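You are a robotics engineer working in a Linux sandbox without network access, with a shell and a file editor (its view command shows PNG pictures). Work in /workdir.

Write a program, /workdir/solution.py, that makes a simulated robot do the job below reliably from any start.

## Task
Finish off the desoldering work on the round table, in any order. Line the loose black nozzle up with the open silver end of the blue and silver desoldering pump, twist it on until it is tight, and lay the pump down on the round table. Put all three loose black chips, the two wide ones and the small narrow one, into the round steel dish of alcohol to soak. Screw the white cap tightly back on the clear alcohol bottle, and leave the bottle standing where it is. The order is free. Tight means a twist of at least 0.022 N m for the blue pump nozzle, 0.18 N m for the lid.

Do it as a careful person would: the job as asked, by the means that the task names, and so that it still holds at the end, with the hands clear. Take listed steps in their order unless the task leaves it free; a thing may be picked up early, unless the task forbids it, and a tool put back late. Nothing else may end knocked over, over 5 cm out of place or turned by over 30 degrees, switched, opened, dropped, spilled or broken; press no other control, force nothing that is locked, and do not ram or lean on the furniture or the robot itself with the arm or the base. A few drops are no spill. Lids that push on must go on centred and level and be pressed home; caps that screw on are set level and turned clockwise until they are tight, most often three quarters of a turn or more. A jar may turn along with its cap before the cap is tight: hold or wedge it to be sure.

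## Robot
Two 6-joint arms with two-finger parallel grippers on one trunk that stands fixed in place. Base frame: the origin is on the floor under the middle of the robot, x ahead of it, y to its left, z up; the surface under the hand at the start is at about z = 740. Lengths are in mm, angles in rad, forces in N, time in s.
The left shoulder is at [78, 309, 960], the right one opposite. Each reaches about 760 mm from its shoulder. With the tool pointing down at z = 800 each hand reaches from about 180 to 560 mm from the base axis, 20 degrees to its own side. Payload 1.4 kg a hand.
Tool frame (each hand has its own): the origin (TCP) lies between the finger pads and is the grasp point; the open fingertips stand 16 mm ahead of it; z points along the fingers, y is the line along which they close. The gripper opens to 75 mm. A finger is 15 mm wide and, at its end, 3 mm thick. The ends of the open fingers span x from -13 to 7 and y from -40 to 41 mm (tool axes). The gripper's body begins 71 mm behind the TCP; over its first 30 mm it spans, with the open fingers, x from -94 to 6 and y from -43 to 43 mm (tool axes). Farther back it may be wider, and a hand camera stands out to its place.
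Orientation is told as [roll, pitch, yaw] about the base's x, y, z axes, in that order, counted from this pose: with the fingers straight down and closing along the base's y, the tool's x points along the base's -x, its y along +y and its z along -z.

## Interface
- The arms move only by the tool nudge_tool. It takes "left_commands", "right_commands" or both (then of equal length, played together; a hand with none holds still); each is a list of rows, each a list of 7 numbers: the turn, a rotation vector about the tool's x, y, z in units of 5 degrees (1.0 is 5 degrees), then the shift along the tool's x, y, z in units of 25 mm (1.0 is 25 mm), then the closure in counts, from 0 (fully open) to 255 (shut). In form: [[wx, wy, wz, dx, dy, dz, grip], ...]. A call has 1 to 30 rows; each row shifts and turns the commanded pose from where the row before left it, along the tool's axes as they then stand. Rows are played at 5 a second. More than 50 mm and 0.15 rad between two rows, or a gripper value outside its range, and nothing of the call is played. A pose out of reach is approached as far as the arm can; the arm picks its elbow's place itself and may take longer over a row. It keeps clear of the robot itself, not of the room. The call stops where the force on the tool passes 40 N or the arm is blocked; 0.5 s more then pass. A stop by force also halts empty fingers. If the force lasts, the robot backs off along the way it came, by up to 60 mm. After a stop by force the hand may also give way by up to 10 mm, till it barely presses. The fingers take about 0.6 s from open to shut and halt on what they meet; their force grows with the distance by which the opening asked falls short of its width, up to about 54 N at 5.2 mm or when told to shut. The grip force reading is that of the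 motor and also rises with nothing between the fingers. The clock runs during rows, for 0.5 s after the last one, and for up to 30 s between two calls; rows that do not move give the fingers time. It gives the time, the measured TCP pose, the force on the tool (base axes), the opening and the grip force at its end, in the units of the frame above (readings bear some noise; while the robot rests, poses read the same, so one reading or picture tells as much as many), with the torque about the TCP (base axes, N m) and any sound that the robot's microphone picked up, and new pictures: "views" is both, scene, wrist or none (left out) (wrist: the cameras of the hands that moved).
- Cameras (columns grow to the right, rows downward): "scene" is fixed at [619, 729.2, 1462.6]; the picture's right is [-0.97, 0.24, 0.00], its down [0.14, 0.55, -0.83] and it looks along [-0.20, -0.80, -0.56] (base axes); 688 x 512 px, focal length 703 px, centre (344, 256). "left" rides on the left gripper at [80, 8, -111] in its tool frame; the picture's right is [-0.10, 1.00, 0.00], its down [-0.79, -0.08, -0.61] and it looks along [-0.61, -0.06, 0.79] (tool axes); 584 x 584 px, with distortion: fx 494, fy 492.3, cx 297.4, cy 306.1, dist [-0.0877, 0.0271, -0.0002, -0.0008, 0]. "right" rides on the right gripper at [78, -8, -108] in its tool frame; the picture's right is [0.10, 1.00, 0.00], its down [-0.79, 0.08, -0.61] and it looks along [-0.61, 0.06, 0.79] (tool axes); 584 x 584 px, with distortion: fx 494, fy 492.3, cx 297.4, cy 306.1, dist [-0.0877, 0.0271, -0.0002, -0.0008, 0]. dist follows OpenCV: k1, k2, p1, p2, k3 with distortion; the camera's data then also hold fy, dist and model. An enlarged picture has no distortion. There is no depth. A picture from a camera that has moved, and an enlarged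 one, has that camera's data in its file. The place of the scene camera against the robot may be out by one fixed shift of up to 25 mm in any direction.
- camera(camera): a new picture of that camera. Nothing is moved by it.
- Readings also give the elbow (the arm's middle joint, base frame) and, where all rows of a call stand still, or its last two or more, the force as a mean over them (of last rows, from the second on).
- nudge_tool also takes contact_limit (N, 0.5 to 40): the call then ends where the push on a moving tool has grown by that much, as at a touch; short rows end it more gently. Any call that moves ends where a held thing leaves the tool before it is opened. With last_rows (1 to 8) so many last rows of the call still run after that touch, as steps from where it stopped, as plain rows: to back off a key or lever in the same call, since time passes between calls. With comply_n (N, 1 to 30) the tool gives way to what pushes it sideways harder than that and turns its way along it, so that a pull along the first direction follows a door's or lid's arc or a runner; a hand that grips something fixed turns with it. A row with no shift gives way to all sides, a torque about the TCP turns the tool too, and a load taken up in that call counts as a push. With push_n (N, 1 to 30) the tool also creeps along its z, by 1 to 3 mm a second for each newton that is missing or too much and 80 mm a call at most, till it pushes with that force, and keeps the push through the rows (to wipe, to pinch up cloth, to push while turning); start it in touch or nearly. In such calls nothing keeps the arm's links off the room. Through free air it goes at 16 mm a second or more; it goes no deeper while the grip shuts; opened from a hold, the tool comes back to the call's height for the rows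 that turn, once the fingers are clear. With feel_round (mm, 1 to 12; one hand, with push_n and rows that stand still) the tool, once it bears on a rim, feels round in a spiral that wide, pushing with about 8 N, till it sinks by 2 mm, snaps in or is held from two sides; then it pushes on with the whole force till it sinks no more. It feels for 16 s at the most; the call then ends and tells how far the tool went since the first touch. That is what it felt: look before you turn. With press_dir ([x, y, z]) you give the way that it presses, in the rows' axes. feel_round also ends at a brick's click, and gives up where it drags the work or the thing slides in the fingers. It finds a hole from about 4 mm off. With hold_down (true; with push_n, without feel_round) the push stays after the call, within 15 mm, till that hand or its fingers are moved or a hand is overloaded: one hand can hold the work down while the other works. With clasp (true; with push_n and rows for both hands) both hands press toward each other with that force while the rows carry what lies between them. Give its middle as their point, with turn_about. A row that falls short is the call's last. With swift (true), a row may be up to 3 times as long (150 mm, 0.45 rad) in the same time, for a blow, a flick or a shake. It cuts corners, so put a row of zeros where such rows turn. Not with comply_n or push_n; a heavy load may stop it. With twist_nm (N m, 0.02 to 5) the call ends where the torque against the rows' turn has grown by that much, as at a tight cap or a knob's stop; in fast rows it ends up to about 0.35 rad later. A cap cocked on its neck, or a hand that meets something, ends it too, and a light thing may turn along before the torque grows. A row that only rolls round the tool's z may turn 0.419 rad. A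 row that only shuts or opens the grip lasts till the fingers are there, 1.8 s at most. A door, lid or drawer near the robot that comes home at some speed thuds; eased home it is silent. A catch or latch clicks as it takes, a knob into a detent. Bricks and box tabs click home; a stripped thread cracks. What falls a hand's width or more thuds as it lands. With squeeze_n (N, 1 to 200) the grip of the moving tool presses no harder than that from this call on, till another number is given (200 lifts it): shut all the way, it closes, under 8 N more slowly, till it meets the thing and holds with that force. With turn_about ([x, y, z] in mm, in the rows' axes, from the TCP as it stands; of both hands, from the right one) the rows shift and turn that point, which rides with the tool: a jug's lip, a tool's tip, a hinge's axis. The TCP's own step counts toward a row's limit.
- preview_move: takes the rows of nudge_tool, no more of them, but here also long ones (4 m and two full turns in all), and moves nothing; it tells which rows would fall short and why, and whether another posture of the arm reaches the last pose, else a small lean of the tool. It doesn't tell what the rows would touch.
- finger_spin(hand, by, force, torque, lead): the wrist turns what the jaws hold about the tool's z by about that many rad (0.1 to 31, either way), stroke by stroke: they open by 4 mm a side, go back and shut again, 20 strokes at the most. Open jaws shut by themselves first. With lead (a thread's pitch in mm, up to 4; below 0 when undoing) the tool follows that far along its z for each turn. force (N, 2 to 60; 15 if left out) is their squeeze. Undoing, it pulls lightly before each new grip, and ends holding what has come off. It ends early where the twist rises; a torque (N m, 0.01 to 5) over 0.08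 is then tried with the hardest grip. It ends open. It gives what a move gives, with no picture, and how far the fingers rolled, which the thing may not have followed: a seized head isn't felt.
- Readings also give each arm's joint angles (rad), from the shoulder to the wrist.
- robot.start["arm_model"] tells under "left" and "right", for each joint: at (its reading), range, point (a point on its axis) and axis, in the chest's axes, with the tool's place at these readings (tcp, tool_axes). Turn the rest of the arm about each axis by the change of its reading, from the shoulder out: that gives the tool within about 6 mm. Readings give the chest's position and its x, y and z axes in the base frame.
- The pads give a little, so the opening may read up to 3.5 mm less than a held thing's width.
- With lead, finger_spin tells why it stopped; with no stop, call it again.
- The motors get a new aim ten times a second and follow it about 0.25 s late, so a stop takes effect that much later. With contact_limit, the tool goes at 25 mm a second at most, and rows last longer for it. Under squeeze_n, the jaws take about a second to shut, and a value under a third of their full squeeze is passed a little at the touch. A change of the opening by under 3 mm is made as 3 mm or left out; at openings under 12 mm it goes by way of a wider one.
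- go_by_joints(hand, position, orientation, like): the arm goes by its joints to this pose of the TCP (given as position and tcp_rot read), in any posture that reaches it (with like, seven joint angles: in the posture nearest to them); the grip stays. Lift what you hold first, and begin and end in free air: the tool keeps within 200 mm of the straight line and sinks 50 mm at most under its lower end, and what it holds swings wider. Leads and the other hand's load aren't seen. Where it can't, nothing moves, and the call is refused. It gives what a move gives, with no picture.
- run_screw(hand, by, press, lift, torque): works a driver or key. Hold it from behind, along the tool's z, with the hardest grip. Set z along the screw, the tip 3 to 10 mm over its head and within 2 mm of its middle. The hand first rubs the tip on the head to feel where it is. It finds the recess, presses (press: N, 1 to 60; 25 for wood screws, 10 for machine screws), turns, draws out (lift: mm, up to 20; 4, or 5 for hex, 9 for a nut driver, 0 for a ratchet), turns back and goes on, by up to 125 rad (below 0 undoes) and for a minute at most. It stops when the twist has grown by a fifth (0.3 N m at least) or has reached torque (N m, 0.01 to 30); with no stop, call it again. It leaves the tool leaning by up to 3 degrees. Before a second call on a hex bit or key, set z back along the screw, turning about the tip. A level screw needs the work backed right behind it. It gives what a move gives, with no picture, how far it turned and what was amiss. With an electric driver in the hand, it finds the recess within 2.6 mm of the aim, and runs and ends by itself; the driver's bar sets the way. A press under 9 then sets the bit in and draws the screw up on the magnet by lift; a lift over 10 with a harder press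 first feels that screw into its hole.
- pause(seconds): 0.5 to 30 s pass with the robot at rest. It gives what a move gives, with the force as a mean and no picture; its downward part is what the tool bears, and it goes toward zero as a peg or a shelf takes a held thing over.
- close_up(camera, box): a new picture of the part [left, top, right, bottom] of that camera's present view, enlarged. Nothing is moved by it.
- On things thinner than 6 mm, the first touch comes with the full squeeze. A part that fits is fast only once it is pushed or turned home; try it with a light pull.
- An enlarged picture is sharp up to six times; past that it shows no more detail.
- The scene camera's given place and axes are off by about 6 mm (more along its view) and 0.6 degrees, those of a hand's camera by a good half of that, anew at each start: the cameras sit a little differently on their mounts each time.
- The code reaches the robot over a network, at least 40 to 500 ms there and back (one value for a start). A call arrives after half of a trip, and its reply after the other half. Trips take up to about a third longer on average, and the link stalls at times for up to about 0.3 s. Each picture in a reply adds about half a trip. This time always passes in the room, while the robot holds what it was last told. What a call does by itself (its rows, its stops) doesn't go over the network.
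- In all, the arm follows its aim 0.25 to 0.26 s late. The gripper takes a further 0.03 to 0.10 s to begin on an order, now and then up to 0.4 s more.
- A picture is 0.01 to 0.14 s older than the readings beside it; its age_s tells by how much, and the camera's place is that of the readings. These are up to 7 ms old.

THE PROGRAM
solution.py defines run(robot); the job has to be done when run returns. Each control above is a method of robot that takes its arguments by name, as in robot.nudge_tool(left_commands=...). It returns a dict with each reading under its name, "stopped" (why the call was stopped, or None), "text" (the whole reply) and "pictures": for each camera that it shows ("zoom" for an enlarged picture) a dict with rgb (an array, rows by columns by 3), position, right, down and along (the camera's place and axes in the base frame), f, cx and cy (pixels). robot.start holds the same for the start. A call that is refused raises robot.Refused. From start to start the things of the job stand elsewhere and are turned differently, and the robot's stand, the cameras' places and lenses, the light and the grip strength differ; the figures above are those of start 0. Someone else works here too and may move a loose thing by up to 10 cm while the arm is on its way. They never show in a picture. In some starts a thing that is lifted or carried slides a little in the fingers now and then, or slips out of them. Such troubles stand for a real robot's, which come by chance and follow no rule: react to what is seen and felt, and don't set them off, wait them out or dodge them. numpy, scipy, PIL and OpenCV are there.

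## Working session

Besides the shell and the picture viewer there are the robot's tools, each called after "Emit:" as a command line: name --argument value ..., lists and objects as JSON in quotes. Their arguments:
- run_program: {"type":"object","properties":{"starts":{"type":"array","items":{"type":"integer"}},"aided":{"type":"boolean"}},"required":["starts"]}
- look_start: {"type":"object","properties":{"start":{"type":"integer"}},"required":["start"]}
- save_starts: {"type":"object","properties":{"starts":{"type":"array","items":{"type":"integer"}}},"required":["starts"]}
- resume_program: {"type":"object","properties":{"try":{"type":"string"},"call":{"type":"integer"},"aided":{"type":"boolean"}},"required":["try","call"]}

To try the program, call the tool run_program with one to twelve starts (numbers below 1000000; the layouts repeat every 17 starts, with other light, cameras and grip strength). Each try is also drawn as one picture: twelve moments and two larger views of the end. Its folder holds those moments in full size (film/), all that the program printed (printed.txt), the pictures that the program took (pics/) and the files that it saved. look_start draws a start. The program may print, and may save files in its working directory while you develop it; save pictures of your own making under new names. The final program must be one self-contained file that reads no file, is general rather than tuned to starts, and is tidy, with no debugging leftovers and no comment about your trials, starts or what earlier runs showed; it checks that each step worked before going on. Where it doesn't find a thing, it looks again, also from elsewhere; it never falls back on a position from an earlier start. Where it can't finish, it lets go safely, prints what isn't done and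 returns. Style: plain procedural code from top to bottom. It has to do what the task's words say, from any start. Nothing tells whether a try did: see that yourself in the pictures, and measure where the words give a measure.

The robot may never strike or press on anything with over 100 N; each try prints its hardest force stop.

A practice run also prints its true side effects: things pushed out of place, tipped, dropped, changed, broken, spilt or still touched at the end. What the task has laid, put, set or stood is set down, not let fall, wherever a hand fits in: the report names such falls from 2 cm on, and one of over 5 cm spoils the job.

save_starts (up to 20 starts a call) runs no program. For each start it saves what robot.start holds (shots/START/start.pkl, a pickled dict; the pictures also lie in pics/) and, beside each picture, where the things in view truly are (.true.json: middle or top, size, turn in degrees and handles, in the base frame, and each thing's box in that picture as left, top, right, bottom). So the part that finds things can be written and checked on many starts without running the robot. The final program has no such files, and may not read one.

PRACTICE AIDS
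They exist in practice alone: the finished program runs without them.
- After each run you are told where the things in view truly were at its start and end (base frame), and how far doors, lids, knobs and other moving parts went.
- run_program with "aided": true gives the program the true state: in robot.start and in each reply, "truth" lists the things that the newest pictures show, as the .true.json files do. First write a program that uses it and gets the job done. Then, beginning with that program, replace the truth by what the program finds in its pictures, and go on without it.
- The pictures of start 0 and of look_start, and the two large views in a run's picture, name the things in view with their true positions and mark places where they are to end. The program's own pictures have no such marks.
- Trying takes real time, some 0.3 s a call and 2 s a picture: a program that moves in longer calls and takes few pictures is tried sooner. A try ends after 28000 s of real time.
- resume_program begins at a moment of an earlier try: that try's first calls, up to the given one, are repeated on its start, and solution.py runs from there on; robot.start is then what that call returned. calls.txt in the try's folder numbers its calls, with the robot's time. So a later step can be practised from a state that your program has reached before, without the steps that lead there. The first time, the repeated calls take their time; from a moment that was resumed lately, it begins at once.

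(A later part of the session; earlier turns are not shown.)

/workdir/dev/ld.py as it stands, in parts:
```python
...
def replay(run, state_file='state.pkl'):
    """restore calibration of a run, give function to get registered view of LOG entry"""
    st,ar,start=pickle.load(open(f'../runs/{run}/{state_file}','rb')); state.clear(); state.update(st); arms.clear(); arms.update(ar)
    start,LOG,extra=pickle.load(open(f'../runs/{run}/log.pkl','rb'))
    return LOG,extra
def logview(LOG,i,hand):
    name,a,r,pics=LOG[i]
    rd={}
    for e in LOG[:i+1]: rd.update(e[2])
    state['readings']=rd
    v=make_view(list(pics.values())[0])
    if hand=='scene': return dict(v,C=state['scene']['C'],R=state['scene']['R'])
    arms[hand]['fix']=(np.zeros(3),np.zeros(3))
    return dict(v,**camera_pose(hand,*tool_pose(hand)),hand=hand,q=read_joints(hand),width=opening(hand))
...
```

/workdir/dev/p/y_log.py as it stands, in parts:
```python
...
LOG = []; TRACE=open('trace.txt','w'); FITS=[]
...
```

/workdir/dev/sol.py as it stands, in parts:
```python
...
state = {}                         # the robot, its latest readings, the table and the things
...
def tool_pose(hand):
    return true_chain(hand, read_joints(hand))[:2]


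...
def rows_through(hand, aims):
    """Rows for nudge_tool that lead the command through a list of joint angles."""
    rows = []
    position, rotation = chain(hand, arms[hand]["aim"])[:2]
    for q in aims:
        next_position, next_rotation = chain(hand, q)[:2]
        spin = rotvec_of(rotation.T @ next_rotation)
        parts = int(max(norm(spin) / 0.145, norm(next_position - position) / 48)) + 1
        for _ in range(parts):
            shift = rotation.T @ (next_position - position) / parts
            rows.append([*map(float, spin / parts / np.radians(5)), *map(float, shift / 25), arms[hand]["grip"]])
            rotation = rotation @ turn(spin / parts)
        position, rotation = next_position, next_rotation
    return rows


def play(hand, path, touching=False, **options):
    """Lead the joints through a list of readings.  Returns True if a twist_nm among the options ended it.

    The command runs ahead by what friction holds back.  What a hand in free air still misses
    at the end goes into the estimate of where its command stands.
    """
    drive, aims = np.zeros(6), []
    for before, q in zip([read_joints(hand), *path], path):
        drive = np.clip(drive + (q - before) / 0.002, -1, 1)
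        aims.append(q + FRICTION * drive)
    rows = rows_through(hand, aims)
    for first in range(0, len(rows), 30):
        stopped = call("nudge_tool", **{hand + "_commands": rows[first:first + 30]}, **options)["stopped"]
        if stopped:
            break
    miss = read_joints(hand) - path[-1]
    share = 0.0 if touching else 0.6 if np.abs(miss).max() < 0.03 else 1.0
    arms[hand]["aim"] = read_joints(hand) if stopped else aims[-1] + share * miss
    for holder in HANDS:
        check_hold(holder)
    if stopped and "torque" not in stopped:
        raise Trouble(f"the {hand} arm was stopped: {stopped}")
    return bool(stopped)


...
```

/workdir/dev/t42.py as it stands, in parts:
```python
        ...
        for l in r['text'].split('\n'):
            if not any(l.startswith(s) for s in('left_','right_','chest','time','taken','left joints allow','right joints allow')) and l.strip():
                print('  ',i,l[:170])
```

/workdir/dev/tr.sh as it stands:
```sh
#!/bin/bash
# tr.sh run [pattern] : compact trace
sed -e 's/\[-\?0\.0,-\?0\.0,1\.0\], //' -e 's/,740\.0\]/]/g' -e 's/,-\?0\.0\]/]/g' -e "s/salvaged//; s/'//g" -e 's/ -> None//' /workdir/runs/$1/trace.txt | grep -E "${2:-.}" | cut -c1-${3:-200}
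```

```bash
cd /workdir; dev/tr.sh 024_start19 . 210 | sed -n '/plan_meeting/,$p' | grep -v "find ->" | head -70
```

```text
[275 415.2] plan_meeting left right -> [[400.0,-160.0,952.0], -0.3] 
[275 415.2] best_way (nozzle, [292.1,-76.4], 0.0, 0.96) ... -> [right, 0.79, 0.19] 
[279 420.6] fit_round -> [[292.5,-76.7], 0.95] (near, 9.84, 0) d=[0.45,-0.3]
[283 423.9] fit_round -> [[292.6,-76.6], 0.97] (near, 9.84, 0) d=[0.09,0.06]
[287 428.2] touch right None from [0.8,0.4,3.7] miss [0.66,0.43,-0.73] foot None F [-0.1, -0.8, 0.1]
[289 431.8] pick_up (nozzle, [292.6,-76.6], 0.0, 0.96) [right, 0.79, 0.19] w=19.3 foot=[2.4,-0.0,17.1]
[291 441.2] wait_aside [616.7,-214.9,831.3]
[295 451.1] refine_flat -> (pump, [338.1,28.4], 0.67, 0.41) d=[-2.2,-3.9] dyaw=0.04
[300 456.8] touch left None from [0.6,-0.0,3.8] miss [0.1,0.6,1.3] foot None F [0.8, -0.2, 1.7]
[302 459.8] pick_up (pump, [340.3,32.3], 0.63, 0.7) [left, 3.14, 0.0] w=18.2 foot=[28.2,0.0,18.0]
[307 476.7] stroke_range right [400.0,-160.0,952.0] 0.19 -> [1.86, -1.08] 
[322 510.3] fit_round -> [[397.5,-161.5,953.0], [-0.03,0.04,1.0], 0.59] (whole, 9.25, 0) d=[0.31,-0.27,1.0]
[326 513.0] fit_round -> [[2.0,0.2,17.0], [-0.19,0.01,-0.98], 0.93] (near, 9.84, 0) d=[-0.41,0.19,-0.03]
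[327 513.0] fit_round -> [[397.7,-161.2,952.9], [-0.02,0.04,1.0], 0.85] (whole, 9.25, 0) d=[0.12,0.34,-0.09]
[334 520.6] touch right nozzle from [0.8,0.9,5.9] miss [0.0,0.2,1.8] foot [397.8,-161.1,951.7] F [4.3, 2.2, 3.0]
[335 525.6] twist -> False [0.46, 0.05] F=[5.6, 2.4, 1.8] Mz=0.08 off=[-1.1,-0.3,2.2] yaw=0.45 [(ing pump, [401.0, -174.0, 876.0], 17.0, 1), (p nozzle, [400.0, -172.0, 967.0], -65.0, 2)]
[336 526.9] touch right nozzle from [-0.8,-0.8,-9.8] miss [-0.8,0.4,-4.7] foot [396.4,-160.5,957.2] F [-4.6, -2.2, -3.7]
[337 527.9] touch right nozzle from [-1.0,0.8,4.3] miss [-0.7,-0.9,2.8] foot [397.0,-162.1,955.7] F [5.4, 2.5, 2.7]
[337 527.9] start_thread 
[338 531.9] twist -> False [-1.08, 0.05] F=[-5.6, -2.0, -3.4] Mz=0.06 off=[0.3,-1.1,-1.0] yaw=-1.08 [(ing pump, [402.0, -175.0, 880.0], 17.0, 2), (p nozzle, [399.0, -172.0, 971.0], -153.0, 2)]
[342 538.6] fit_round -> [[396.9,-161.6,956.9], [-0.02,0.03,1.0], 0.93] (near, 9.84, 0) d=[0.2,-0.48,-0.13]
[348 546.0] STOP stopped in row 1 (right hand): the held thing left the tool; the commanded pose is now the
[361 578.7] touch left pump from [0.5,2.1,10.8] miss [0.7,0.7,5.5] foot [340.8,33.0,742.8] F [-4.1, 5.4, 6.1]
[363 581.3] set_down left 
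[391 638.4] best_way (pump, [340.8,33.9], 0.59, 0.7) ... -> [left, 3.14, 0.0] 
[391 638.4] plan_meeting left right -> [[400.0,-160.0,952.0], 0.3] 
[395 658.4] refine_flat -> (pump, [337.7,30.9], 0.59, 0.41) d=[-3.2,-2.9] dyaw=0.00
[401 664.7] touch left None from [-0.3,0.2,3.5] miss [0.34,-0.25,-0.98] foot None F [-2.6, 4.7, 1.6]
[403 667.5] pick_up (pump, [340.8,33.9], 0.59, 0.7) [left, 3.14, 0.0] w=18.2 foot=[28.0,-0.0,17.2]
[409 684.4] stroke_range right [400.0,-160.0,952.0] 0.19 -> [1.86, -1.08] 
[424 713.4] fit_round -> [[396.4,-161.1,958.6], [0.0,0.01,1.0], 0.7] (whole, 9.25, 0) d=[0.06,-0.31,0.59]
[428 716.4] fit_round -> [[397.8,-163.5,957.7], [0.02,-0.05,1.0], 0.83] (near, 9.84, 0) d=[1.4,-2.3,-1.0]
[446 756.1] touch left pump from [1.1,-0.9,8.6] miss [0.1,0.2,4.8] foot [340.6,33.9,742.7] F [-0.8, 0.8, 2.4]
[448 758.8] set_down left 
[476 815.1] best_way (pump, [340.9,35.3], 0.52, 0.69) ... -> [left, 3.14, 0.0] 
[476 815.1] plan_meeting left right -> [[400.0,-160.0,952.0], 0.0] 
[480 835.9] refine_flat -> (pump, [338.5,31.4], 0.56, 0.42) d=[-2.3,-3.9] dyaw=0.04
[488 844.0] touch left None from [0.3,0.6,2.6] miss [-1.4,0.1,0.6] foot None F [-1.4, 2.9, 2.6]
[490 846.8] pick_up (pump, [340.9,35.3], 0.52, 0.69) [left, 3.14, 0.0] w=18.4 foot=[30.0,-0.0,17.0]
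[495 863.6] stroke_range right [400.0,-160.0,952.0] 0.19 -> [1.86, -1.08] 
[510 892.5] fit_round -> [[397.9,-161.2,959.3], [0.02,0.0,1.0], 0.61] (whole, 9.25, 0) d=[0.7,-0.6,1.3]
[514 895.4] fit_round -> [[398.0,-163.7,958.3], [0.02,-0.05,1.0], 0.83] (near, 9.84, 0) d=[0.1,-2.5,-0.9]
[529 934.0] touch left pump from [-0.4,-0.6,9.8] miss [1.0,-0.2,2.2] foot [343.2,35.8,740.3] F [1.3, -1.0, 2.3]
[531 936.9] set_down left 
[559 994.4] best_way (pump, [341.2,38.8], 0.48, 0.68) ... -> [left, 3.14, 0.0] 
[559 994.4] plan_meeting left right -> [[400.0,-160.0,952.0], 0.0] 
[563 1014.8] refine_flat -> (pump, [338.0,35.6], 0.52, 0.42) d=[-3.3,-3.2] dyaw=0.04
[573 1024.3] touch left None from [-0.8,0.2,2.6] miss [0.3,-0.9,2.3] foot None F [-1.1, 2.6, 1.9]
[575 1027.1] pick_up (pump, [341.2,38.8], 0.48, 0.68) [left, 3.14, 0.0] w=18.5 foot=[27.4,0.0,20.6]
[576 1031.7] STOP stopped in row 5 (left hand): the held thing left the tool; the commanded pose is now the 
```

View /workdir/runs/024_start19/film.png

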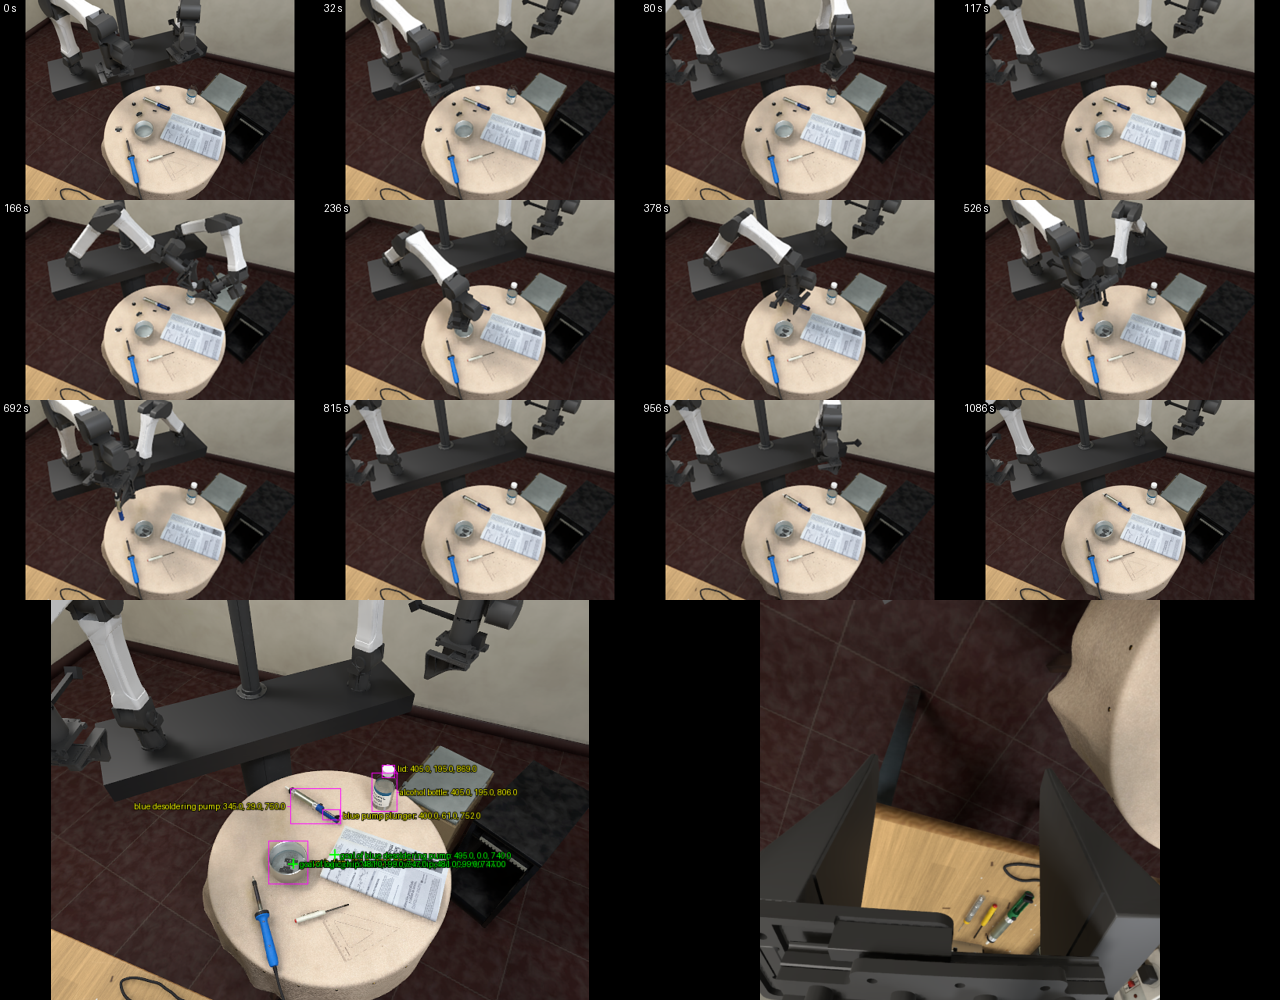

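```bash
cd /workdir/dev; cat > calls.py <<'E'
from ld import *
run=sys.argv[1]; LOG,F=replay(run); rd={}
want=set()
for a in sys.argv[3:]:
    lo,hi=map(int,a.split('-')); want|=set(range(lo,hi+1))
hands={'l':['left'],'r':['right'],'b':['left','right']}[sys.argv[2]]
for i,(n,a,r,p) in enumerate(LOG):
    rd.update(r)
    if i not in want: continue
    state['readings']=rd
    rows={k[0]:(len(v),v[-1][6]) for k,v in a.items() if 'commands' in k}
    s=f"{i} {n[:5]} {rows} {[v for k,v in a.items() if 'commands' not in k and k!='box']}"
    if n=='nudge_tool':
        for h in hands: s+=f" | {h[0]} {np.round(tool_pose(h)[0],1)} w{rd[h+'_grip_width']} g{rd[h+'_grip_force']} F{rd[h+'_force']}"
    s+=' '+' '.join(l[:100] for l in r['text'].split('\n') if l.strip() and not any(l.startswith(x) for x in('left_','right_','chest','time','taken','left joints allow','right joints allow')) and 'times;' not in l)
    print(s.replace("'",''))
E
python3 calls.py 024_start19 b 338-350 426-434 512-518 571-577
```

```text
338 nudge {r: (1, 119)} [200] | l [ 397.3 -153.3  907.7] w18.0 g39.9 F[0.9, -0.6, -1.9] | r [ 396.8 -161.5  972.2] w40.3 g0.1 F[-3.8, -3.3, -1.6] 
339 nudge {r: (25, 119)} [] | l [ 397.3 -153.3  907.7] w18.0 g40.2 F[-0.3, -1.4, -2.3] | r [ 398.8 -162.9  979.1] w40.3 g0.0 F[2.7, 0.1, 0.1] 
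340 camer {} [right] 
341 close {} [right] 
342 nudge {r: (1, 119)} [] | l [ 397.4 -153.2  907.7] w18.0 g40.2 F[1.1, -1.1, -1.2] | r [ 397.8 -164.   976.3] w40.3 g0.1 F[1.5, 1.6, -1.4] 
343 nudge {r: (1, 119)} [] | l [ 397.4 -153.3  907.7] w18.0 g40.4 F[0.7, -0.8, -2.1] | r [ 396.8 -163.5  975.6] w40.3 g0.1 F[-1.8, -0.5, -0.4] 
344 nudge {r: (1, 119)} [] | l [ 397.4 -153.2  907.7] w18.0 g40.4 F[0.3, -0.7, -1.0] | r [ 397.4 -162.9  973.2] w40.3 g0.1 F[-4.2, -2.7, -2.7] 
345 nudge {r: (1, 119)} [] | l [ 397.3 -153.3  907.7] w18.0 g40.2 F[0.5, 0.0, -1.6] | r [ 397.  -162.9  973.9] w40.3 g0.2 F[-0.8, -0.9, -2.3] 
346 nudge {r: (1, 119)} [] | l [ 397.3 -153.3  907.9] w18.0 g40.2 F[1.0, -0.3, -1.7] | r [ 397.6 -162.6  975.6] w40.3 g0.0 F[2.2, -0.5, -0.9] 
347 nudge {r: (1, 255)} [15] | l [ 396.4 -152.1  900.9] w18.0 g40.3 F[0.5, -0.2, -0.4] | r [ 398.4 -162.4  978.7] w4.7 g43.2 F[-0.2, -0.8, -1.2] stopped in row 1 (right hand): the held thing left the tool; the commanded pose is now the measured 
348 nudge {r: (1, 188)} [200] | l [ 396.4 -152.1  900.9] w18.0 g39.9 F[-0.1, 0.0, 0.0] | r [ 398.4 -162.3  978.7] w19.6 g0.0 F[0.1, 1.0, -0.5] 
349 nudge {r: (3, 188)} [] | l [ 396.4 -152.   900.8] w18.0 g40.5 F[0.0, -0.6, -0.5] | r [ 397.1 -162.7 1017.1] w19.6 g0.1 F[-4.6, -2.7, -2.8] 
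350 nudge {r: (24, 188)} [] | l [ 396.4 -152.   900.7] w18.0 g39.6 F[-0.2, 0.6, 0.0] | r [ 236.7 -397.2 1020.1] w19.6 g0.0 F[3.0, -1.4, 2.4] 
426 camer {} [right] 
427 close {} [right] 
428 nudge {r: (1, 119)} [] | l [ 394.2 -154.8  903.7] w18.0 g41.1 F[-0.2, -1.5, -2.0] | r [ 400.3 -166.8  976.9] w40.0 g0.0 F[1.7, 1.7, 0.0] 
429 nudge {r: (1, 119)} [] | l [ 394.2 -154.7  903.7] w18.0 g41.4 F[-0.6, -2.5, -2.0] | r [ 398.5 -166.2  976.5] w40.0 g0.1 F[-1.9, -0.4, 0.6] 
430 nudge {r: (1, 119)} [] | l [ 394.2 -154.7  903.7] w18.0 g41.2 F[1.1, -0.8, -1.9] | r [ 399.5 -166.7  974.4] w40.0 g0.0 F[1.7, 0.7, 1.7] 
431 nudge {r: (1, 119)} [] | l [ 394.3 -154.7  903.7] w18.0 g41.4 F[-0.2, -1.9, -2.1] | r [ 398.6 -167.   975. ] w40.0 g0.1 F[2.8, 0.7, -0.2] 
432 nudge {r: (1, 119)} [] | l [ 394.2 -154.7  903.7] w18.0 g42.0 F[-0.2, -2.0, -2.1] | r [ 400.  -165.2  976.6] w40.0 g0.1 F[-5.4, -2.6, -2.8] 
433 nudge {r: (1, 255)} [15] | l [ 394.5 -153.4  902.2] w18.0 g41.0 F[0.7, -1.8, -1.3] | r [ 400.3 -165.6  976.6] w4.9 g18.8 F[-2.4, -0.3, -0.2] 
434 nudge {r: (1, 187)} [200] | l [ 394.5 -153.4  902.3] w18.0 g41.0 F[0.5, -1.3, -2.3] | r [ 400.3 -165.6  976.6] w20.0 g0.0 F[-1.4, 0.2, -1.3] 
512 camer {} [right] 
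513 close {} [right] 
514 nudge {r: (1, 119)} [] | l [ 395.6 -153.4  903. ] w18.4 g41.1 F[-1.3, 1.2, 1.3] | r [ 400.8 -167.3  975.2] w40.0 g0.1 F[5.3, 1.4, 1.9] 
515 nudge {r: (1, 255)} [15] | l [ 395.5 -153.1  901.2] w18.4 g41.7 F[-0.3, 1.1, 1.4] | r [ 400.1 -167.7  977. ] w4.9 g18.2 F[0.4, -0.1, 0.7] 
516 nudge {r: (1, 187)} [200] | l [ 395.5 -153.1  901.2] w18.4 g41.3 F[-0.5, 1.3, 1.6] | r [ 400.2 -168.   977. ] w20.0 g0.0 F[1.0, 1.0, 0.0] 
517 nudge {r: (3, 187)} [] | l [ 395.6 -153.1  901.2] w18.4 g40.9 F[-0.8, 1.1, 1.0] | r [ 405.4 -165.2 1016.4] w20.0 g0.0 F[-3.1, -0.1, -2.6] 
518 nudge {r: (24, 187)} [] | l [ 395.6 -153.1  901.1] w18.4 g40.9 F[-0.2, -0.1, 1.0] | r [ 236.8 -400.8 1022.2] w20.0 g0.1 F[-1.1, 1.9, -2.4] 
571 nudge {l: (1, 136)} [] | l [315.4  24.8 761.5] w34.6 g0.1 F[0.3, -1.3, -1.9] | r [ 232.1 -401.  1009.8] w74.5 g0.1 F[1.9, -0.5, 0.3] 
572 nudge {l: (2, 136)} [] | l [316.4  23.6 761.2] w34.6 g0.0 F[-1.1, 2.6, 1.9] | r [ 232.1 -401.  1009.8] w74.5 g0.1 F[1.6, -0.5, 0.6] 
573 nudge {l: (1, 255)} [45] | l [317.7  23.5 761.4] w18.5 g41.3 F[0.5, 0.0, -0.1] | r [ 232.1 -401.  1009.8] w74.5 g0.0 F[0.1, 0.1, 0.0] 
574 nudge {l: (5, 255)} [] | l [316.3  25.2 781.3] w18.5 g41.0 F[1.1, -0.5, -3.4] | r [ 232.1 -401.  1009.8] w74.5 g0.1 F[1.3, -0.1, 0.2] 
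575 nudge {l: (12, 255)} [] | l [317.5  24.4 845.2] w0.0 g19.5 F[0.3, -0.1, 0.5] | r [ 232.2 -401.  1009.7] w74.5 g0.1 F[-1.0, 0.5, -0.7] stopped in row 5 (left hand): the held thing left the tool; the commanded pose is now the measured o
576 nudge {l: (1, 204)} [200] | l [317.7  24.6 845.1] w14.9 g0.1 F[-0.2, 0.0, -0.7] | r [ 232.2 -401.  1009.7] w74.5 g0.1 F[0.8, 0.3, -0.2] 
577 nudge {l: (3, 204)} [] | l [318.3  24.5 881.5] w14.9 g0.1 F[1.3, -2.7, -1.3] | r [ 232.2 -401.  1009.7] w74.5 g0.1 F[-0.3, 0.9, -0.2] 
```

```bash
cd /workdir; dev/tr.sh 024_start21 . 230 | sed -n '/plan_meeting/,$p' | grep -v "find -> (\(dish\|bottle\)" | head -70
```

```text
[323 572.9] plan_meeting left right -> [[360.0,-160.0,952.0], 0.3] 
[323 572.9] best_way (nozzle, [321.4,-120.9], 0.0, 0.96) ... -> [right, 5.76, 0.19] 
[327 589.5] fit_round -> [[322.3,-121.8], 0.96] (near, 9.84, 0) d=[0.84,-0.86]
[331 593.1] fit_round -> [[322.4,-121.8], 0.95] (near, 9.84, 0) d=[0.1,-0.07]
[337 599.5] touch right None from [0.6,-0.9,2.2] miss [-0.3,-0.1,-1.2] foot None F [-0.5, -1.3, 1.4]
[339 603.2] pick_up (nozzle, [322.4,-121.8], 0.0, 0.96) [right, 5.76, 0.19] w=19.8 foot=[2.2,0.2,17.2]
[341 611.9] wait_aside [553.6,-254.9,831.2]
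[345 622.5] refine_flat -> (pump, [370.0,-18.9], 0.63, 0.44) d=[-5.7,-2.2] dyaw=-0.04
[355 632.8] touch left None from [0.6,0.0,2.2] miss [-1.3,0.7,-1.0] foot None F [-2.5, 4.8, 1.8]
[357 635.9] pick_up (pump, [375.6,-16.7], 0.67, 0.68) [left, 3.14, 0.0] w=17.9 foot=[29.0,0.2,16.0]
[363 655.0] stroke_range right [360.0,-160.0,952.0] 0.19 -> [2.3, -1.43] 
[377 697.5] touch left pump from [0.2,0.2,9.7] miss [-0.1,0.7,1.6] foot [376.1,-15.8,740.7] F [0.5, -0.4, 0.4]
[379 700.2] set_down left 
[387 721.2] touch right nozzle from [-0.6,0.8,9.1] miss [1.4,0.1,1.2] foot [323.9,-121.6,739.9] F [-0.4, 0.8, 3.0]
[389 724.0] set_down right 
[415 775.5] find -> (pump, [377.1,-16.0], 0.69, 0.68) 
[415 775.5] find -> (nozzle, [322.2,-119.4], 0.0, 0.96) 
[415 775.5] find -> (narrow chip, [767.3,85.5], 2.09, 0.68) 
[415 775.5] best_way (pump, [377.1,-16.0], 0.69, 0.68) ... -> [left, 3.14, 0.0] 
[415 775.5] plan_meeting left right -> [[360.0,-160.0,952.0], 0.3] 
[415 775.5] best_way (nozzle, [322.2,-119.4], 0.0, 0.96) ... -> [right, 5.5, 0.19] 
[419 792.3] fit_round -> [[323.0,-120.3], 0.96] (near, 9.84, 0) d=[0.77,-0.89]
[424 796.5] fit_round -> [[323.1,-120.3], 0.95] (near, 9.84, 0) d=[0.06,-0.07]
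[430 802.8] touch right None from [-0.6,1.3,2.7] miss [0.7,0.0,1.5] foot None F [-0.8, 1.2, 1.9]
[432 806.4] pick_up (nozzle, [323.1,-120.3], 0.0, 0.96) [right, 5.5, 0.19] w=19.5 foot=[3.5,0.0,18.7]
[434 815.8] wait_aside [558.4,-258.6,830.6]
[438 826.5] refine_flat -> (pump, [371.6,-18.3], 0.65, 0.45) d=[-5.5,-2.3] dyaw=-0.04
[447 836.3] touch left None from [-0.0,-1.1,4.3] miss [1.9,-0.5,1.4] foot None F [-2.1, 2.3, 1.9]
[449 839.3] pick_up (pump, [377.1,-16.0], 0.69, 0.68) [left, 3.14, 0.0] w=17.9 foot=[28.2,0.0,19.0]
[454 857.5] stroke_range right [360.0,-160.0,952.0] 0.19 -> [2.3, -1.43] 
[469 892.9] fit_round -> [[361.1,-163.1,951.3], [0.01,0.01,1.0], 0.75] (whole, 9.25, 0) d=[-0.16,-0.37,-0.67]
[473 895.8] fit_round -> [[2.6,0.2,18.5], [-0.19,0.0,-0.98], 0.95] (near, 9.84, 0) d=[-0.93,0.18,-0.21]
[474 895.8] fit_round -> [[360.8,-163.2,951.5], [-0.01,0.0,1.0], 0.85] (whole, 9.25, 0) d=[-0.26,-0.13,0.22]
[481 904.4] touch right nozzle from [-0.9,0.2,6.5] miss [0.1,-0.2,4.6] foot [360.9,-163.4,953.1] F [1.9, 1.3, 2.2]
[482 909.1] twist -> False [0.9, 0.05] F=[2.9, 1.8, 0.7] Mz=0.08 off=[0.1,-0.7,3.7] yaw=0.91 [(ing pump, [372.0, -162.0, 876.0], 48.0, 1), (p nozzle, [372.0, -163.0, 967.0], 52.0, 1)]
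[483 910.5] touch right nozzle from [0.2,-0.8,-8.3] miss [-0.4,0.9,-3.6] foot [360.1,-162.3,957.0] F [-5.7, -3.1, -4.4]
[484 911.5] touch right nozzle from [-0.5,0.9,5.4] miss [0.5,-1.0,2.8] foot [361.3,-164.1,954.3] F [2.9, 3.8, 2.3]
[484 911.5] start_thread 
[485 917.6] twist -> False [-1.43, 0.05] F=[-4.1, -1.4, -2.7] Mz=0.01 off=[0.9,-1.4,0.3] yaw=-1.43 [(ing pump, [373.0, -162.0, 878.0], 48.0, 0), (p nozzle, [372.0, -162.0, 968.0], -81.0, 1)]
[490 926.5] fit_round -> [[360.5,-163.4,954.1], [-0.01,0.01,1.0], 0.94] (near, 9.84, 0) d=[0.17,0.26,0.53]
[497 943.4] STOP stopped in row 24 (right hand): the torque grew by the amount asked; the commanded pose is
[497 943.4] twist -> True [-1.43, 0.05] F=[0.5, 0.1, 0.3] Mz=-0.02 off=[0.6,-2.4,0.4] yaw=-0.33 [(ing pump, [372.0, -163.0, 880.0], 48.0, 1), (p nozzle, [371.0, -163.0, 970.0], 133.0, 1)]
[501 949.6] fit_round -> [[359.9,-164.0,955.1], [-0.01,0.0,1.0], 0.95] (near, 9.84, 0) d=[0.07,0.44,0.34]
[506 956.5] STOP stopped in row 3 (right hand): the torque grew by the amount asked; the commanded pose is 
[506 956.5] twist -> True [-1.43, 0.05] F=[-1.7, -1.0, -0.6] Mz=-0.06 off=[0.02,0.23,-0.31] yaw=2.25 [(ing pump, [372.0, -163.0, 880.0], 48.0, 0), (p nozzle, [371.0, -163.0, 969.0], 137.0, 0)]
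[517 988.1] touch left pump from [0.2,-0.7,9.8] miss [-1.1,-0.5,4.3] foot [375.8,-16.9,740.2] F [-2.7, 5.0, 3.4]
[519 990.7] set_down left 
```

View /workdir/runs/024_start21/film.png

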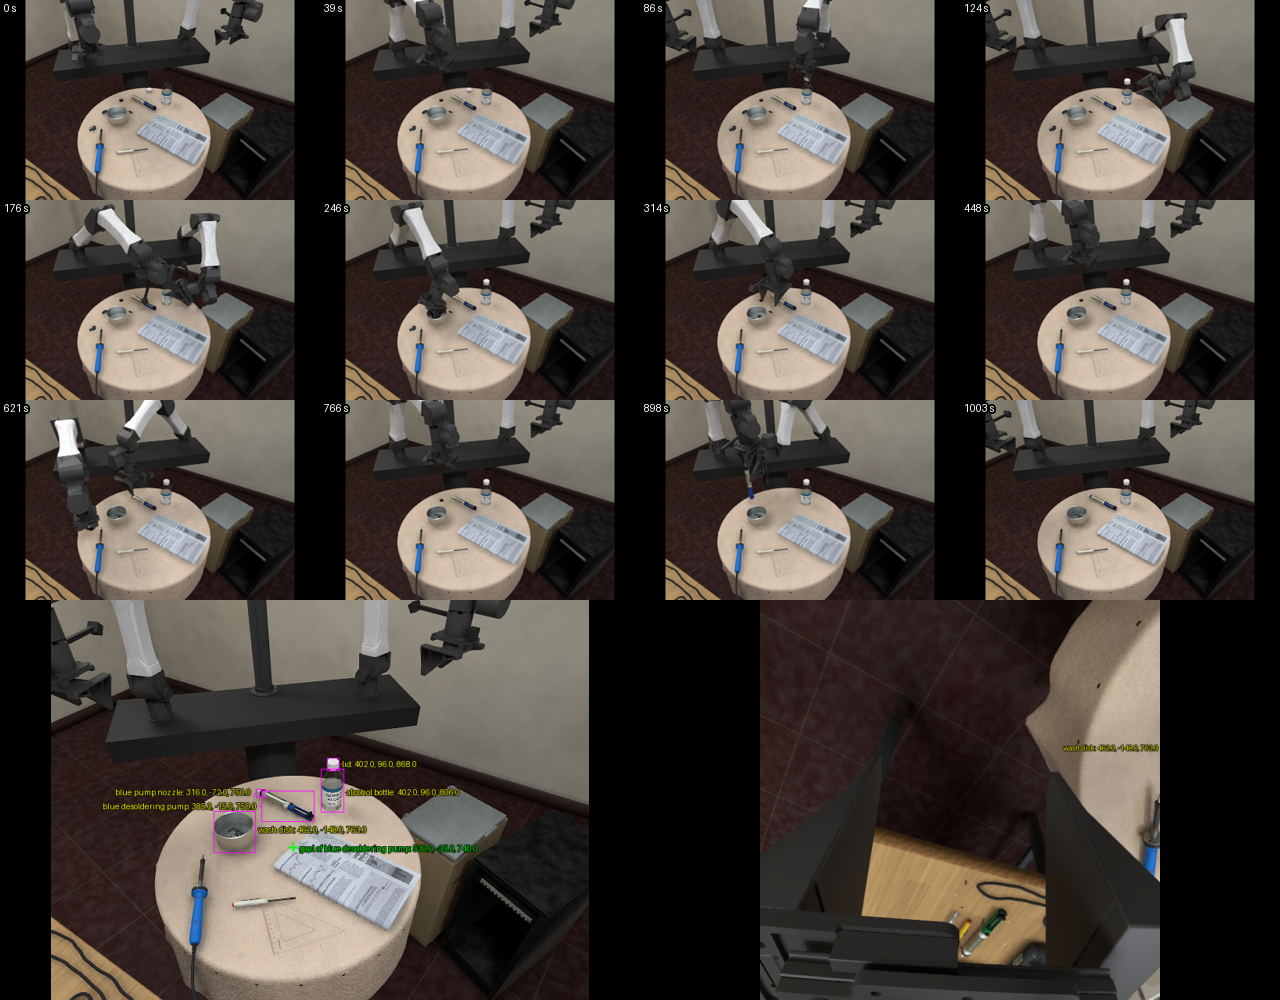

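```bash
cd /workdir; for r in 30 25 20 27; do echo == $r; dev/tr.sh 024_start$r "twist|RAISED|plan_tight|plan_meet|unreg" 230 | sed -e 's/F=\[[^]]*\] //' -e 's/\.0,/,/g' -e 's/\.0\]/]/g' ; done
```

```text
== 30
[55 97] plan_tightening -> ... [left, 1.67, 1.3, [1.46, 0.66]]
[77 129.5] twist -> False [0.66, 0.33] Mz=0.1 off=[-0.9,-0.6,3.2] yaw=0.66 [(l bottle, [497, 276, 807], 62, 0), (lid, [497, 276, 871], -138, 0)]
[89 142.7] twist -> False [0.66, 0.33] Mz=0.01 off=[-1.9,-0.2,1.2] yaw=0.66 [(l bottle, [497, 276, 807], 62, 0), (lid, [497, 276, 871], 178, 0)]
[98 154.3] twist -> False [0.66, 0.33] Mz=0.06 off=[-1.5,0,2] yaw=0.67 [(l bottle, [498, 278, 807], 62, 0), (lid, [498, 278, 870], 133, 0)]
[139 230.4] plan_tightening -> ... [left, 1.68, 1.3, [1.46, 0.66]]
[160 280.3] twist -> False [0.66, 0.33] Mz=0.08 off=[-1.8,-0.4,-2.1] yaw=0.67 [(l bottle, [500, 277, 807], 62, 0), (lid, [500, 277, 870], 88, 0)]
[172 293.7] twist -> False [0.66, 0.33] Mz=0.11 off=[-1.2,-0.3,4] yaw=0.66 [(l bottle, [500, 277, 807], 62, 0), (lid, [500, 277, 869], 42, 0)]
[182 306.7] twist -> False [0.66, 0.33] Mz=0.38 off=[-3.1,1.2,0.7] yaw=0.69 [(l bottle, [500, 278, 807], 62, 1), (lid, [500, 279, 869], -2, 1)]
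[194 318.8] twist -> True [0.66, 0.33] Mz=-0.22 off=[-4,-0.1,2.2] yaw=1.39 [(l bottle, [499, 276, 807], 56, 2), (lid, [498, 279, 869], -3, 2)]
[298 481] plan_meeting left right -> [[400,-100,952], 0.3] 
[357 592.3] twist -> False [0.47, 0.05] Mz=0.05 off=[0.2,-0.6,1.3] yaw=0.46 [(ing pump, [406, -99, 873], 57, 2), (p nozzle, [406, -101, 963], -48, 2)]
[360 598.7] twist -> False [-0.8, 0.05] Mz=0.06 off=[1.8,-0.4,-0.4] yaw=-0.80 [(ing pump, [407, -99, 876], 57, 1), (p nozzle, [406, -100, 966], -121, 1)]
[369 619.8] twist -> False [-0.8, 0.05] Mz=0.06 off=[3.1,-2.8,-0.4] yaw=-0.80 [(ing pump, [407, -99, 876], 57, 1), (p nozzle, [406, -99, 966], 87, 1)]
[376 635.5] twist -> True [-0.8, 0.05] Mz=-0.01 off=[1.7,-1.8] yaw=0.70 [(ing pump, [407, -100, 876], 57, 1), (p nozzle, [405, -101, 965], 22, 1)]
[384 645.2] twist -> True [-0.8, 0.05] Mz=-0.01 off=[-0.2,0.6,-1.4] yaw=1.82 [(ing pump, [406, -100, 874], 56, 1), (p nozzle, [405, -101, 964], 25, 1)]
== 25
[56 107.1] plan_tightening -> ... [left, 1.49, 1.3, [1.82, 0.48]]
[78 142.5] twist -> False [0.48, 0.33] Mz=0.11 off=[-0.5,0.9,1.1] yaw=0.49 [(l bottle, [515, 118, 807], 123, 1), (lid, [516, 118, 871], -133, 1)]
[86 156.9] twist -> False [0.48, 0.33] Mz=0.1 off=[-2.4,0.9,1.4] yaw=0.50 [(l bottle, [516, 119, 807], 124, 1), (lid, [516, 118, 870], 149, 1)]
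[98 175.1] twist -> False [0.48, 0.33] Mz=0.1 off=[-3.2,0.7,0.5] yaw=0.49 [(l bottle, [517, 119, 807], 123, 1), (lid, [516, 118, 869], 73, 1)]
[106 188.8] twist -> True [0.48, 0.33] Mz=-0.08 off=[-5.2,0,-2.2] yaw=1.10 [(l bottle, [514, 118, 807], 123, 1), (lid, [513, 117, 869], 33, 1)]
[118 203.1] twist -> True [0.48, 0.33] Mz=-0.25 off=[-0.9,2.1,5.4] yaw=1.79 [(l bottle, [515, 119, 807], 122, 2), (lid, [513, 119, 869], 35, 2)]
[208 365.4] plan_meeting left right -> [[440,-160,952], 0.3] 
[265 481.6] twist -> False [-0.11, 0.05] Mz=0.09 off=[1.3,-1,1.6] yaw=-0.11 [(ing pump, [434, -164, 874], 54, 1), (p nozzle, [433, -165, 964], -20, 1)]
[268 486.7] twist -> False [-0.58, 0.05] Mz=0.09 off=[2,-2.1,-0.2] yaw=-0.58 [(ing pump, [435, -165, 876], 54, 1), (p nozzle, [433, -164, 967], -47, 1)]
[275 503.2] twist -> False [-0.58, 0.05] Mz=0.07 off=[1.5,-2.9,-0.1] yaw=-0.58 [(ing pump, [435, -165, 877], 54, 1), (p nozzle, [433, -164, 967], -153, 1)]
[285 523.2] twist -> False [-0.58, 0.05] Mz=-0.03 off=[0.5,-1.7,0.4] yaw=-0.58 [(ing pump, [436, -165, 880], 55, 2), (p nozzle, [433, -164, 970], 101, 2)]
[296 542.4] twist -> True [-0.58, 0.05] Mz=-0.02 off=[0.8,-3,-2.2] yaw=0.50 [(ing pump, [435, -166, 879], 54, 2), (p nozzle, [432, -164, 969], 60, 2)]
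[304 553.2] twist -> True [-0.58, 0.05] Mz=-0.06 off=[0.3,-2.4,0.3] yaw=1.20 [(ing pump, [435, -166, 879], 54, 2), (p nozzle, [432, -164, 969], 63, 2)]
== 20
[126 189.6] plan_tightening -> ... [left, 1.48, 1.15, [1.85, 0.65]]
[148 228.7] twist -> False [0.65, 0.33] Mz=0.11 off=[-1.9,-0.4,0.7] yaw=0.65 [(l bottle, [450, 206, 807], -102, 0), (lid, [450, 206, 871], -130, 0)]
[158 244] twist -> False [0.65, 0.33] Mz=0.13 off=[-2.3,0.5,4.1] yaw=0.66 [(l bottle, [450, 207, 807], -102, 0), (lid, [451, 207, 870], 162, 0)]
[199 327.9] plan_tightening -> ... [left, 1.48, 1.15, [1.85, 0.65]]
[224 384.5] twist -> False [0.65, 0.33] Mz=0.13 off=[-5.1,-2.3,-4.4] yaw=0.66 [(l bottle, [452, 206, 807], -103, 1), (lid, [452, 205, 869], 93, 1)]
[232 399.2] twist -> False [0.65, 0.33] Mz=0.35 off=[-6.2,-1.1,-5.2] yaw=0.69 [(l bottle, [452, 204, 807], -106, 1), (lid, [451, 205, 869], 27, 1)]
[242 412.4] twist -> True [0.65, 0.33] Mz=-0.12 off=[-3.8,0.4,2.9] yaw=1.70 [(l bottle, [451, 203, 807], -110, 1), (lid, [450, 204, 869], 22, 1)]
[339 594.6] plan_meeting left right -> [[400,-100,952], -0.3] 
[396 718.5] twist -> False [0.47, 0.05] Mz=0.05 off=[0.2,-1.9,1] yaw=0.47 [(ing pump, [406, -96, 873], 22, 1), (p nozzle, [405, -97, 964], -49, 1)]
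[399 726] twist -> False [-0.8, 0.05] Mz=0.05 off=[2.1,-2.4,0.7] yaw=-0.80 [(ing pump, [407, -97, 878], 22, 2), (p nozzle, [405, -96, 968], -121, 2)]
[408 747.5] twist -> False [-0.8, 0.05] Mz=0.08 off=[1.4,-3.4,-0.5] yaw=-0.80 [(ing pump, [407, -97, 878], 22, 2), (p nozzle, [404, -96, 968], 86, 2)]
[419 768.6] twist -> True [-0.8, 0.05] Mz=-0.03 off=[0.9,-1.9,0.9] yaw=0.85 [(ing pump, [406, -98, 878], 21, 2), (p nozzle, [403, -97, 968], 30, 2)]
[430 783.3] twist -> True [-0.8, 0.05] Mz=-0.05 off=[0.4,-2,-0.5] yaw=1.81 [(ing pump, [405, -98, 878], 21, 2), (p nozzle, [402, -97, 968], 33, 2)]
== 27
[89 125.9] plan_tightening -> ... [left, 1.49, 1.3, [1.83, 0.5]]
[108 155.4] twist -> False [0.5, 0.33] Mz=0.09 off=[0.4,-1.4,1.2] yaw=0.50 [(l bottle, [466, 187, 807], 113, 1), (lid, [467, 187, 871], -142, 1)]
[120 169.9] twist -> False [0.5, 0.33] Mz=0.09 off=[-2.6,-1.9,-1.6] yaw=0.50 [(l bottle, [466, 187, 807], 112, 0), (lid, [466, 186, 870], 142, 1)]
[132 184.8] twist -> False [0.5, 0.33] Mz=0.09 off=[-3,-1.2,-1.6] yaw=0.51 [(l bottle, [465, 186, 807], 112, 0), (lid, [465, 186, 869], 67, 0)]
[144 199.6] twist -> True [0.5, 0.33] Mz=-0.1 off=[-1.6,0.3,0.7] yaw=1.08 [(l bottle, [465, 187, 807], 111, 1), (lid, [464, 187, 869], 24, 1)]
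[153 208.7] twist -> True [0.5, 0.33] Mz=-0.11 off=[-1.5,0.3,1.7] yaw=1.80 [(l bottle, [464, 186, 808], 110, 2), (lid, [462, 187, 870], 24, 2)]
[224 319.6] best_way RAISED Trouble(the narrow chip cannot be reached)
[248 366.7] best_way RAISED Trouble(the narrow chip cannot be reached)
[305 482.6] plan_meeting left right -> [[420,-100,952], 0.3] 
[364 588.7] twist -> False [-0.09, 0.05] Mz=0.07 off=[2.4,-0.5,0.7] yaw=-0.09 [(ing pump, [419, -112, 869], 57, 1), (p nozzle, [418, -113, 959], -80, 1)]
[367 591.9] twist -> False [-0.29, 0.05] Mz=0.07 off=[1.9,0.7,-0.4] yaw=-0.29 [(ing pump, [420, -113, 872], 57, 1), (p nozzle, [418, -113, 963], -91, 1)]
[374 606.3] twist -> False [-0.29, 0.05] Mz=0.03 off=[3.1,-2.3,1.1] yaw=-0.29 [(ing pump, [421, -113, 874], 57, 2), (p nozzle, [418, -112, 964], 177, 2)]
[381 620.9] twist -> False [-0.29, 0.05] Mz=0.06 off=[2.7,-1.6,0.1] yaw=-0.29 [(ing pump, [422, -112, 874], 57, 2), (p nozzle, [418, -111, 964], 86, 2)]
[388 636.3] twist -> True [-0.29, 0.05] Mz=-0.01 off=[2.1,-3.1,0.8] yaw=-0.20 [(ing pump, [421, -112, 874], 57, 2), (p nozzle, [418, -111, 964], 1, 2)]
[397 648] twist -> True [-0.29, 0.05] Mz=0.02 off=[2,0.7,-0.2] yaw=1.07 [(ing pump, [421, -113, 872], 56, 2), (p nozzle, [418, -112, 962], 1, 2)]
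```

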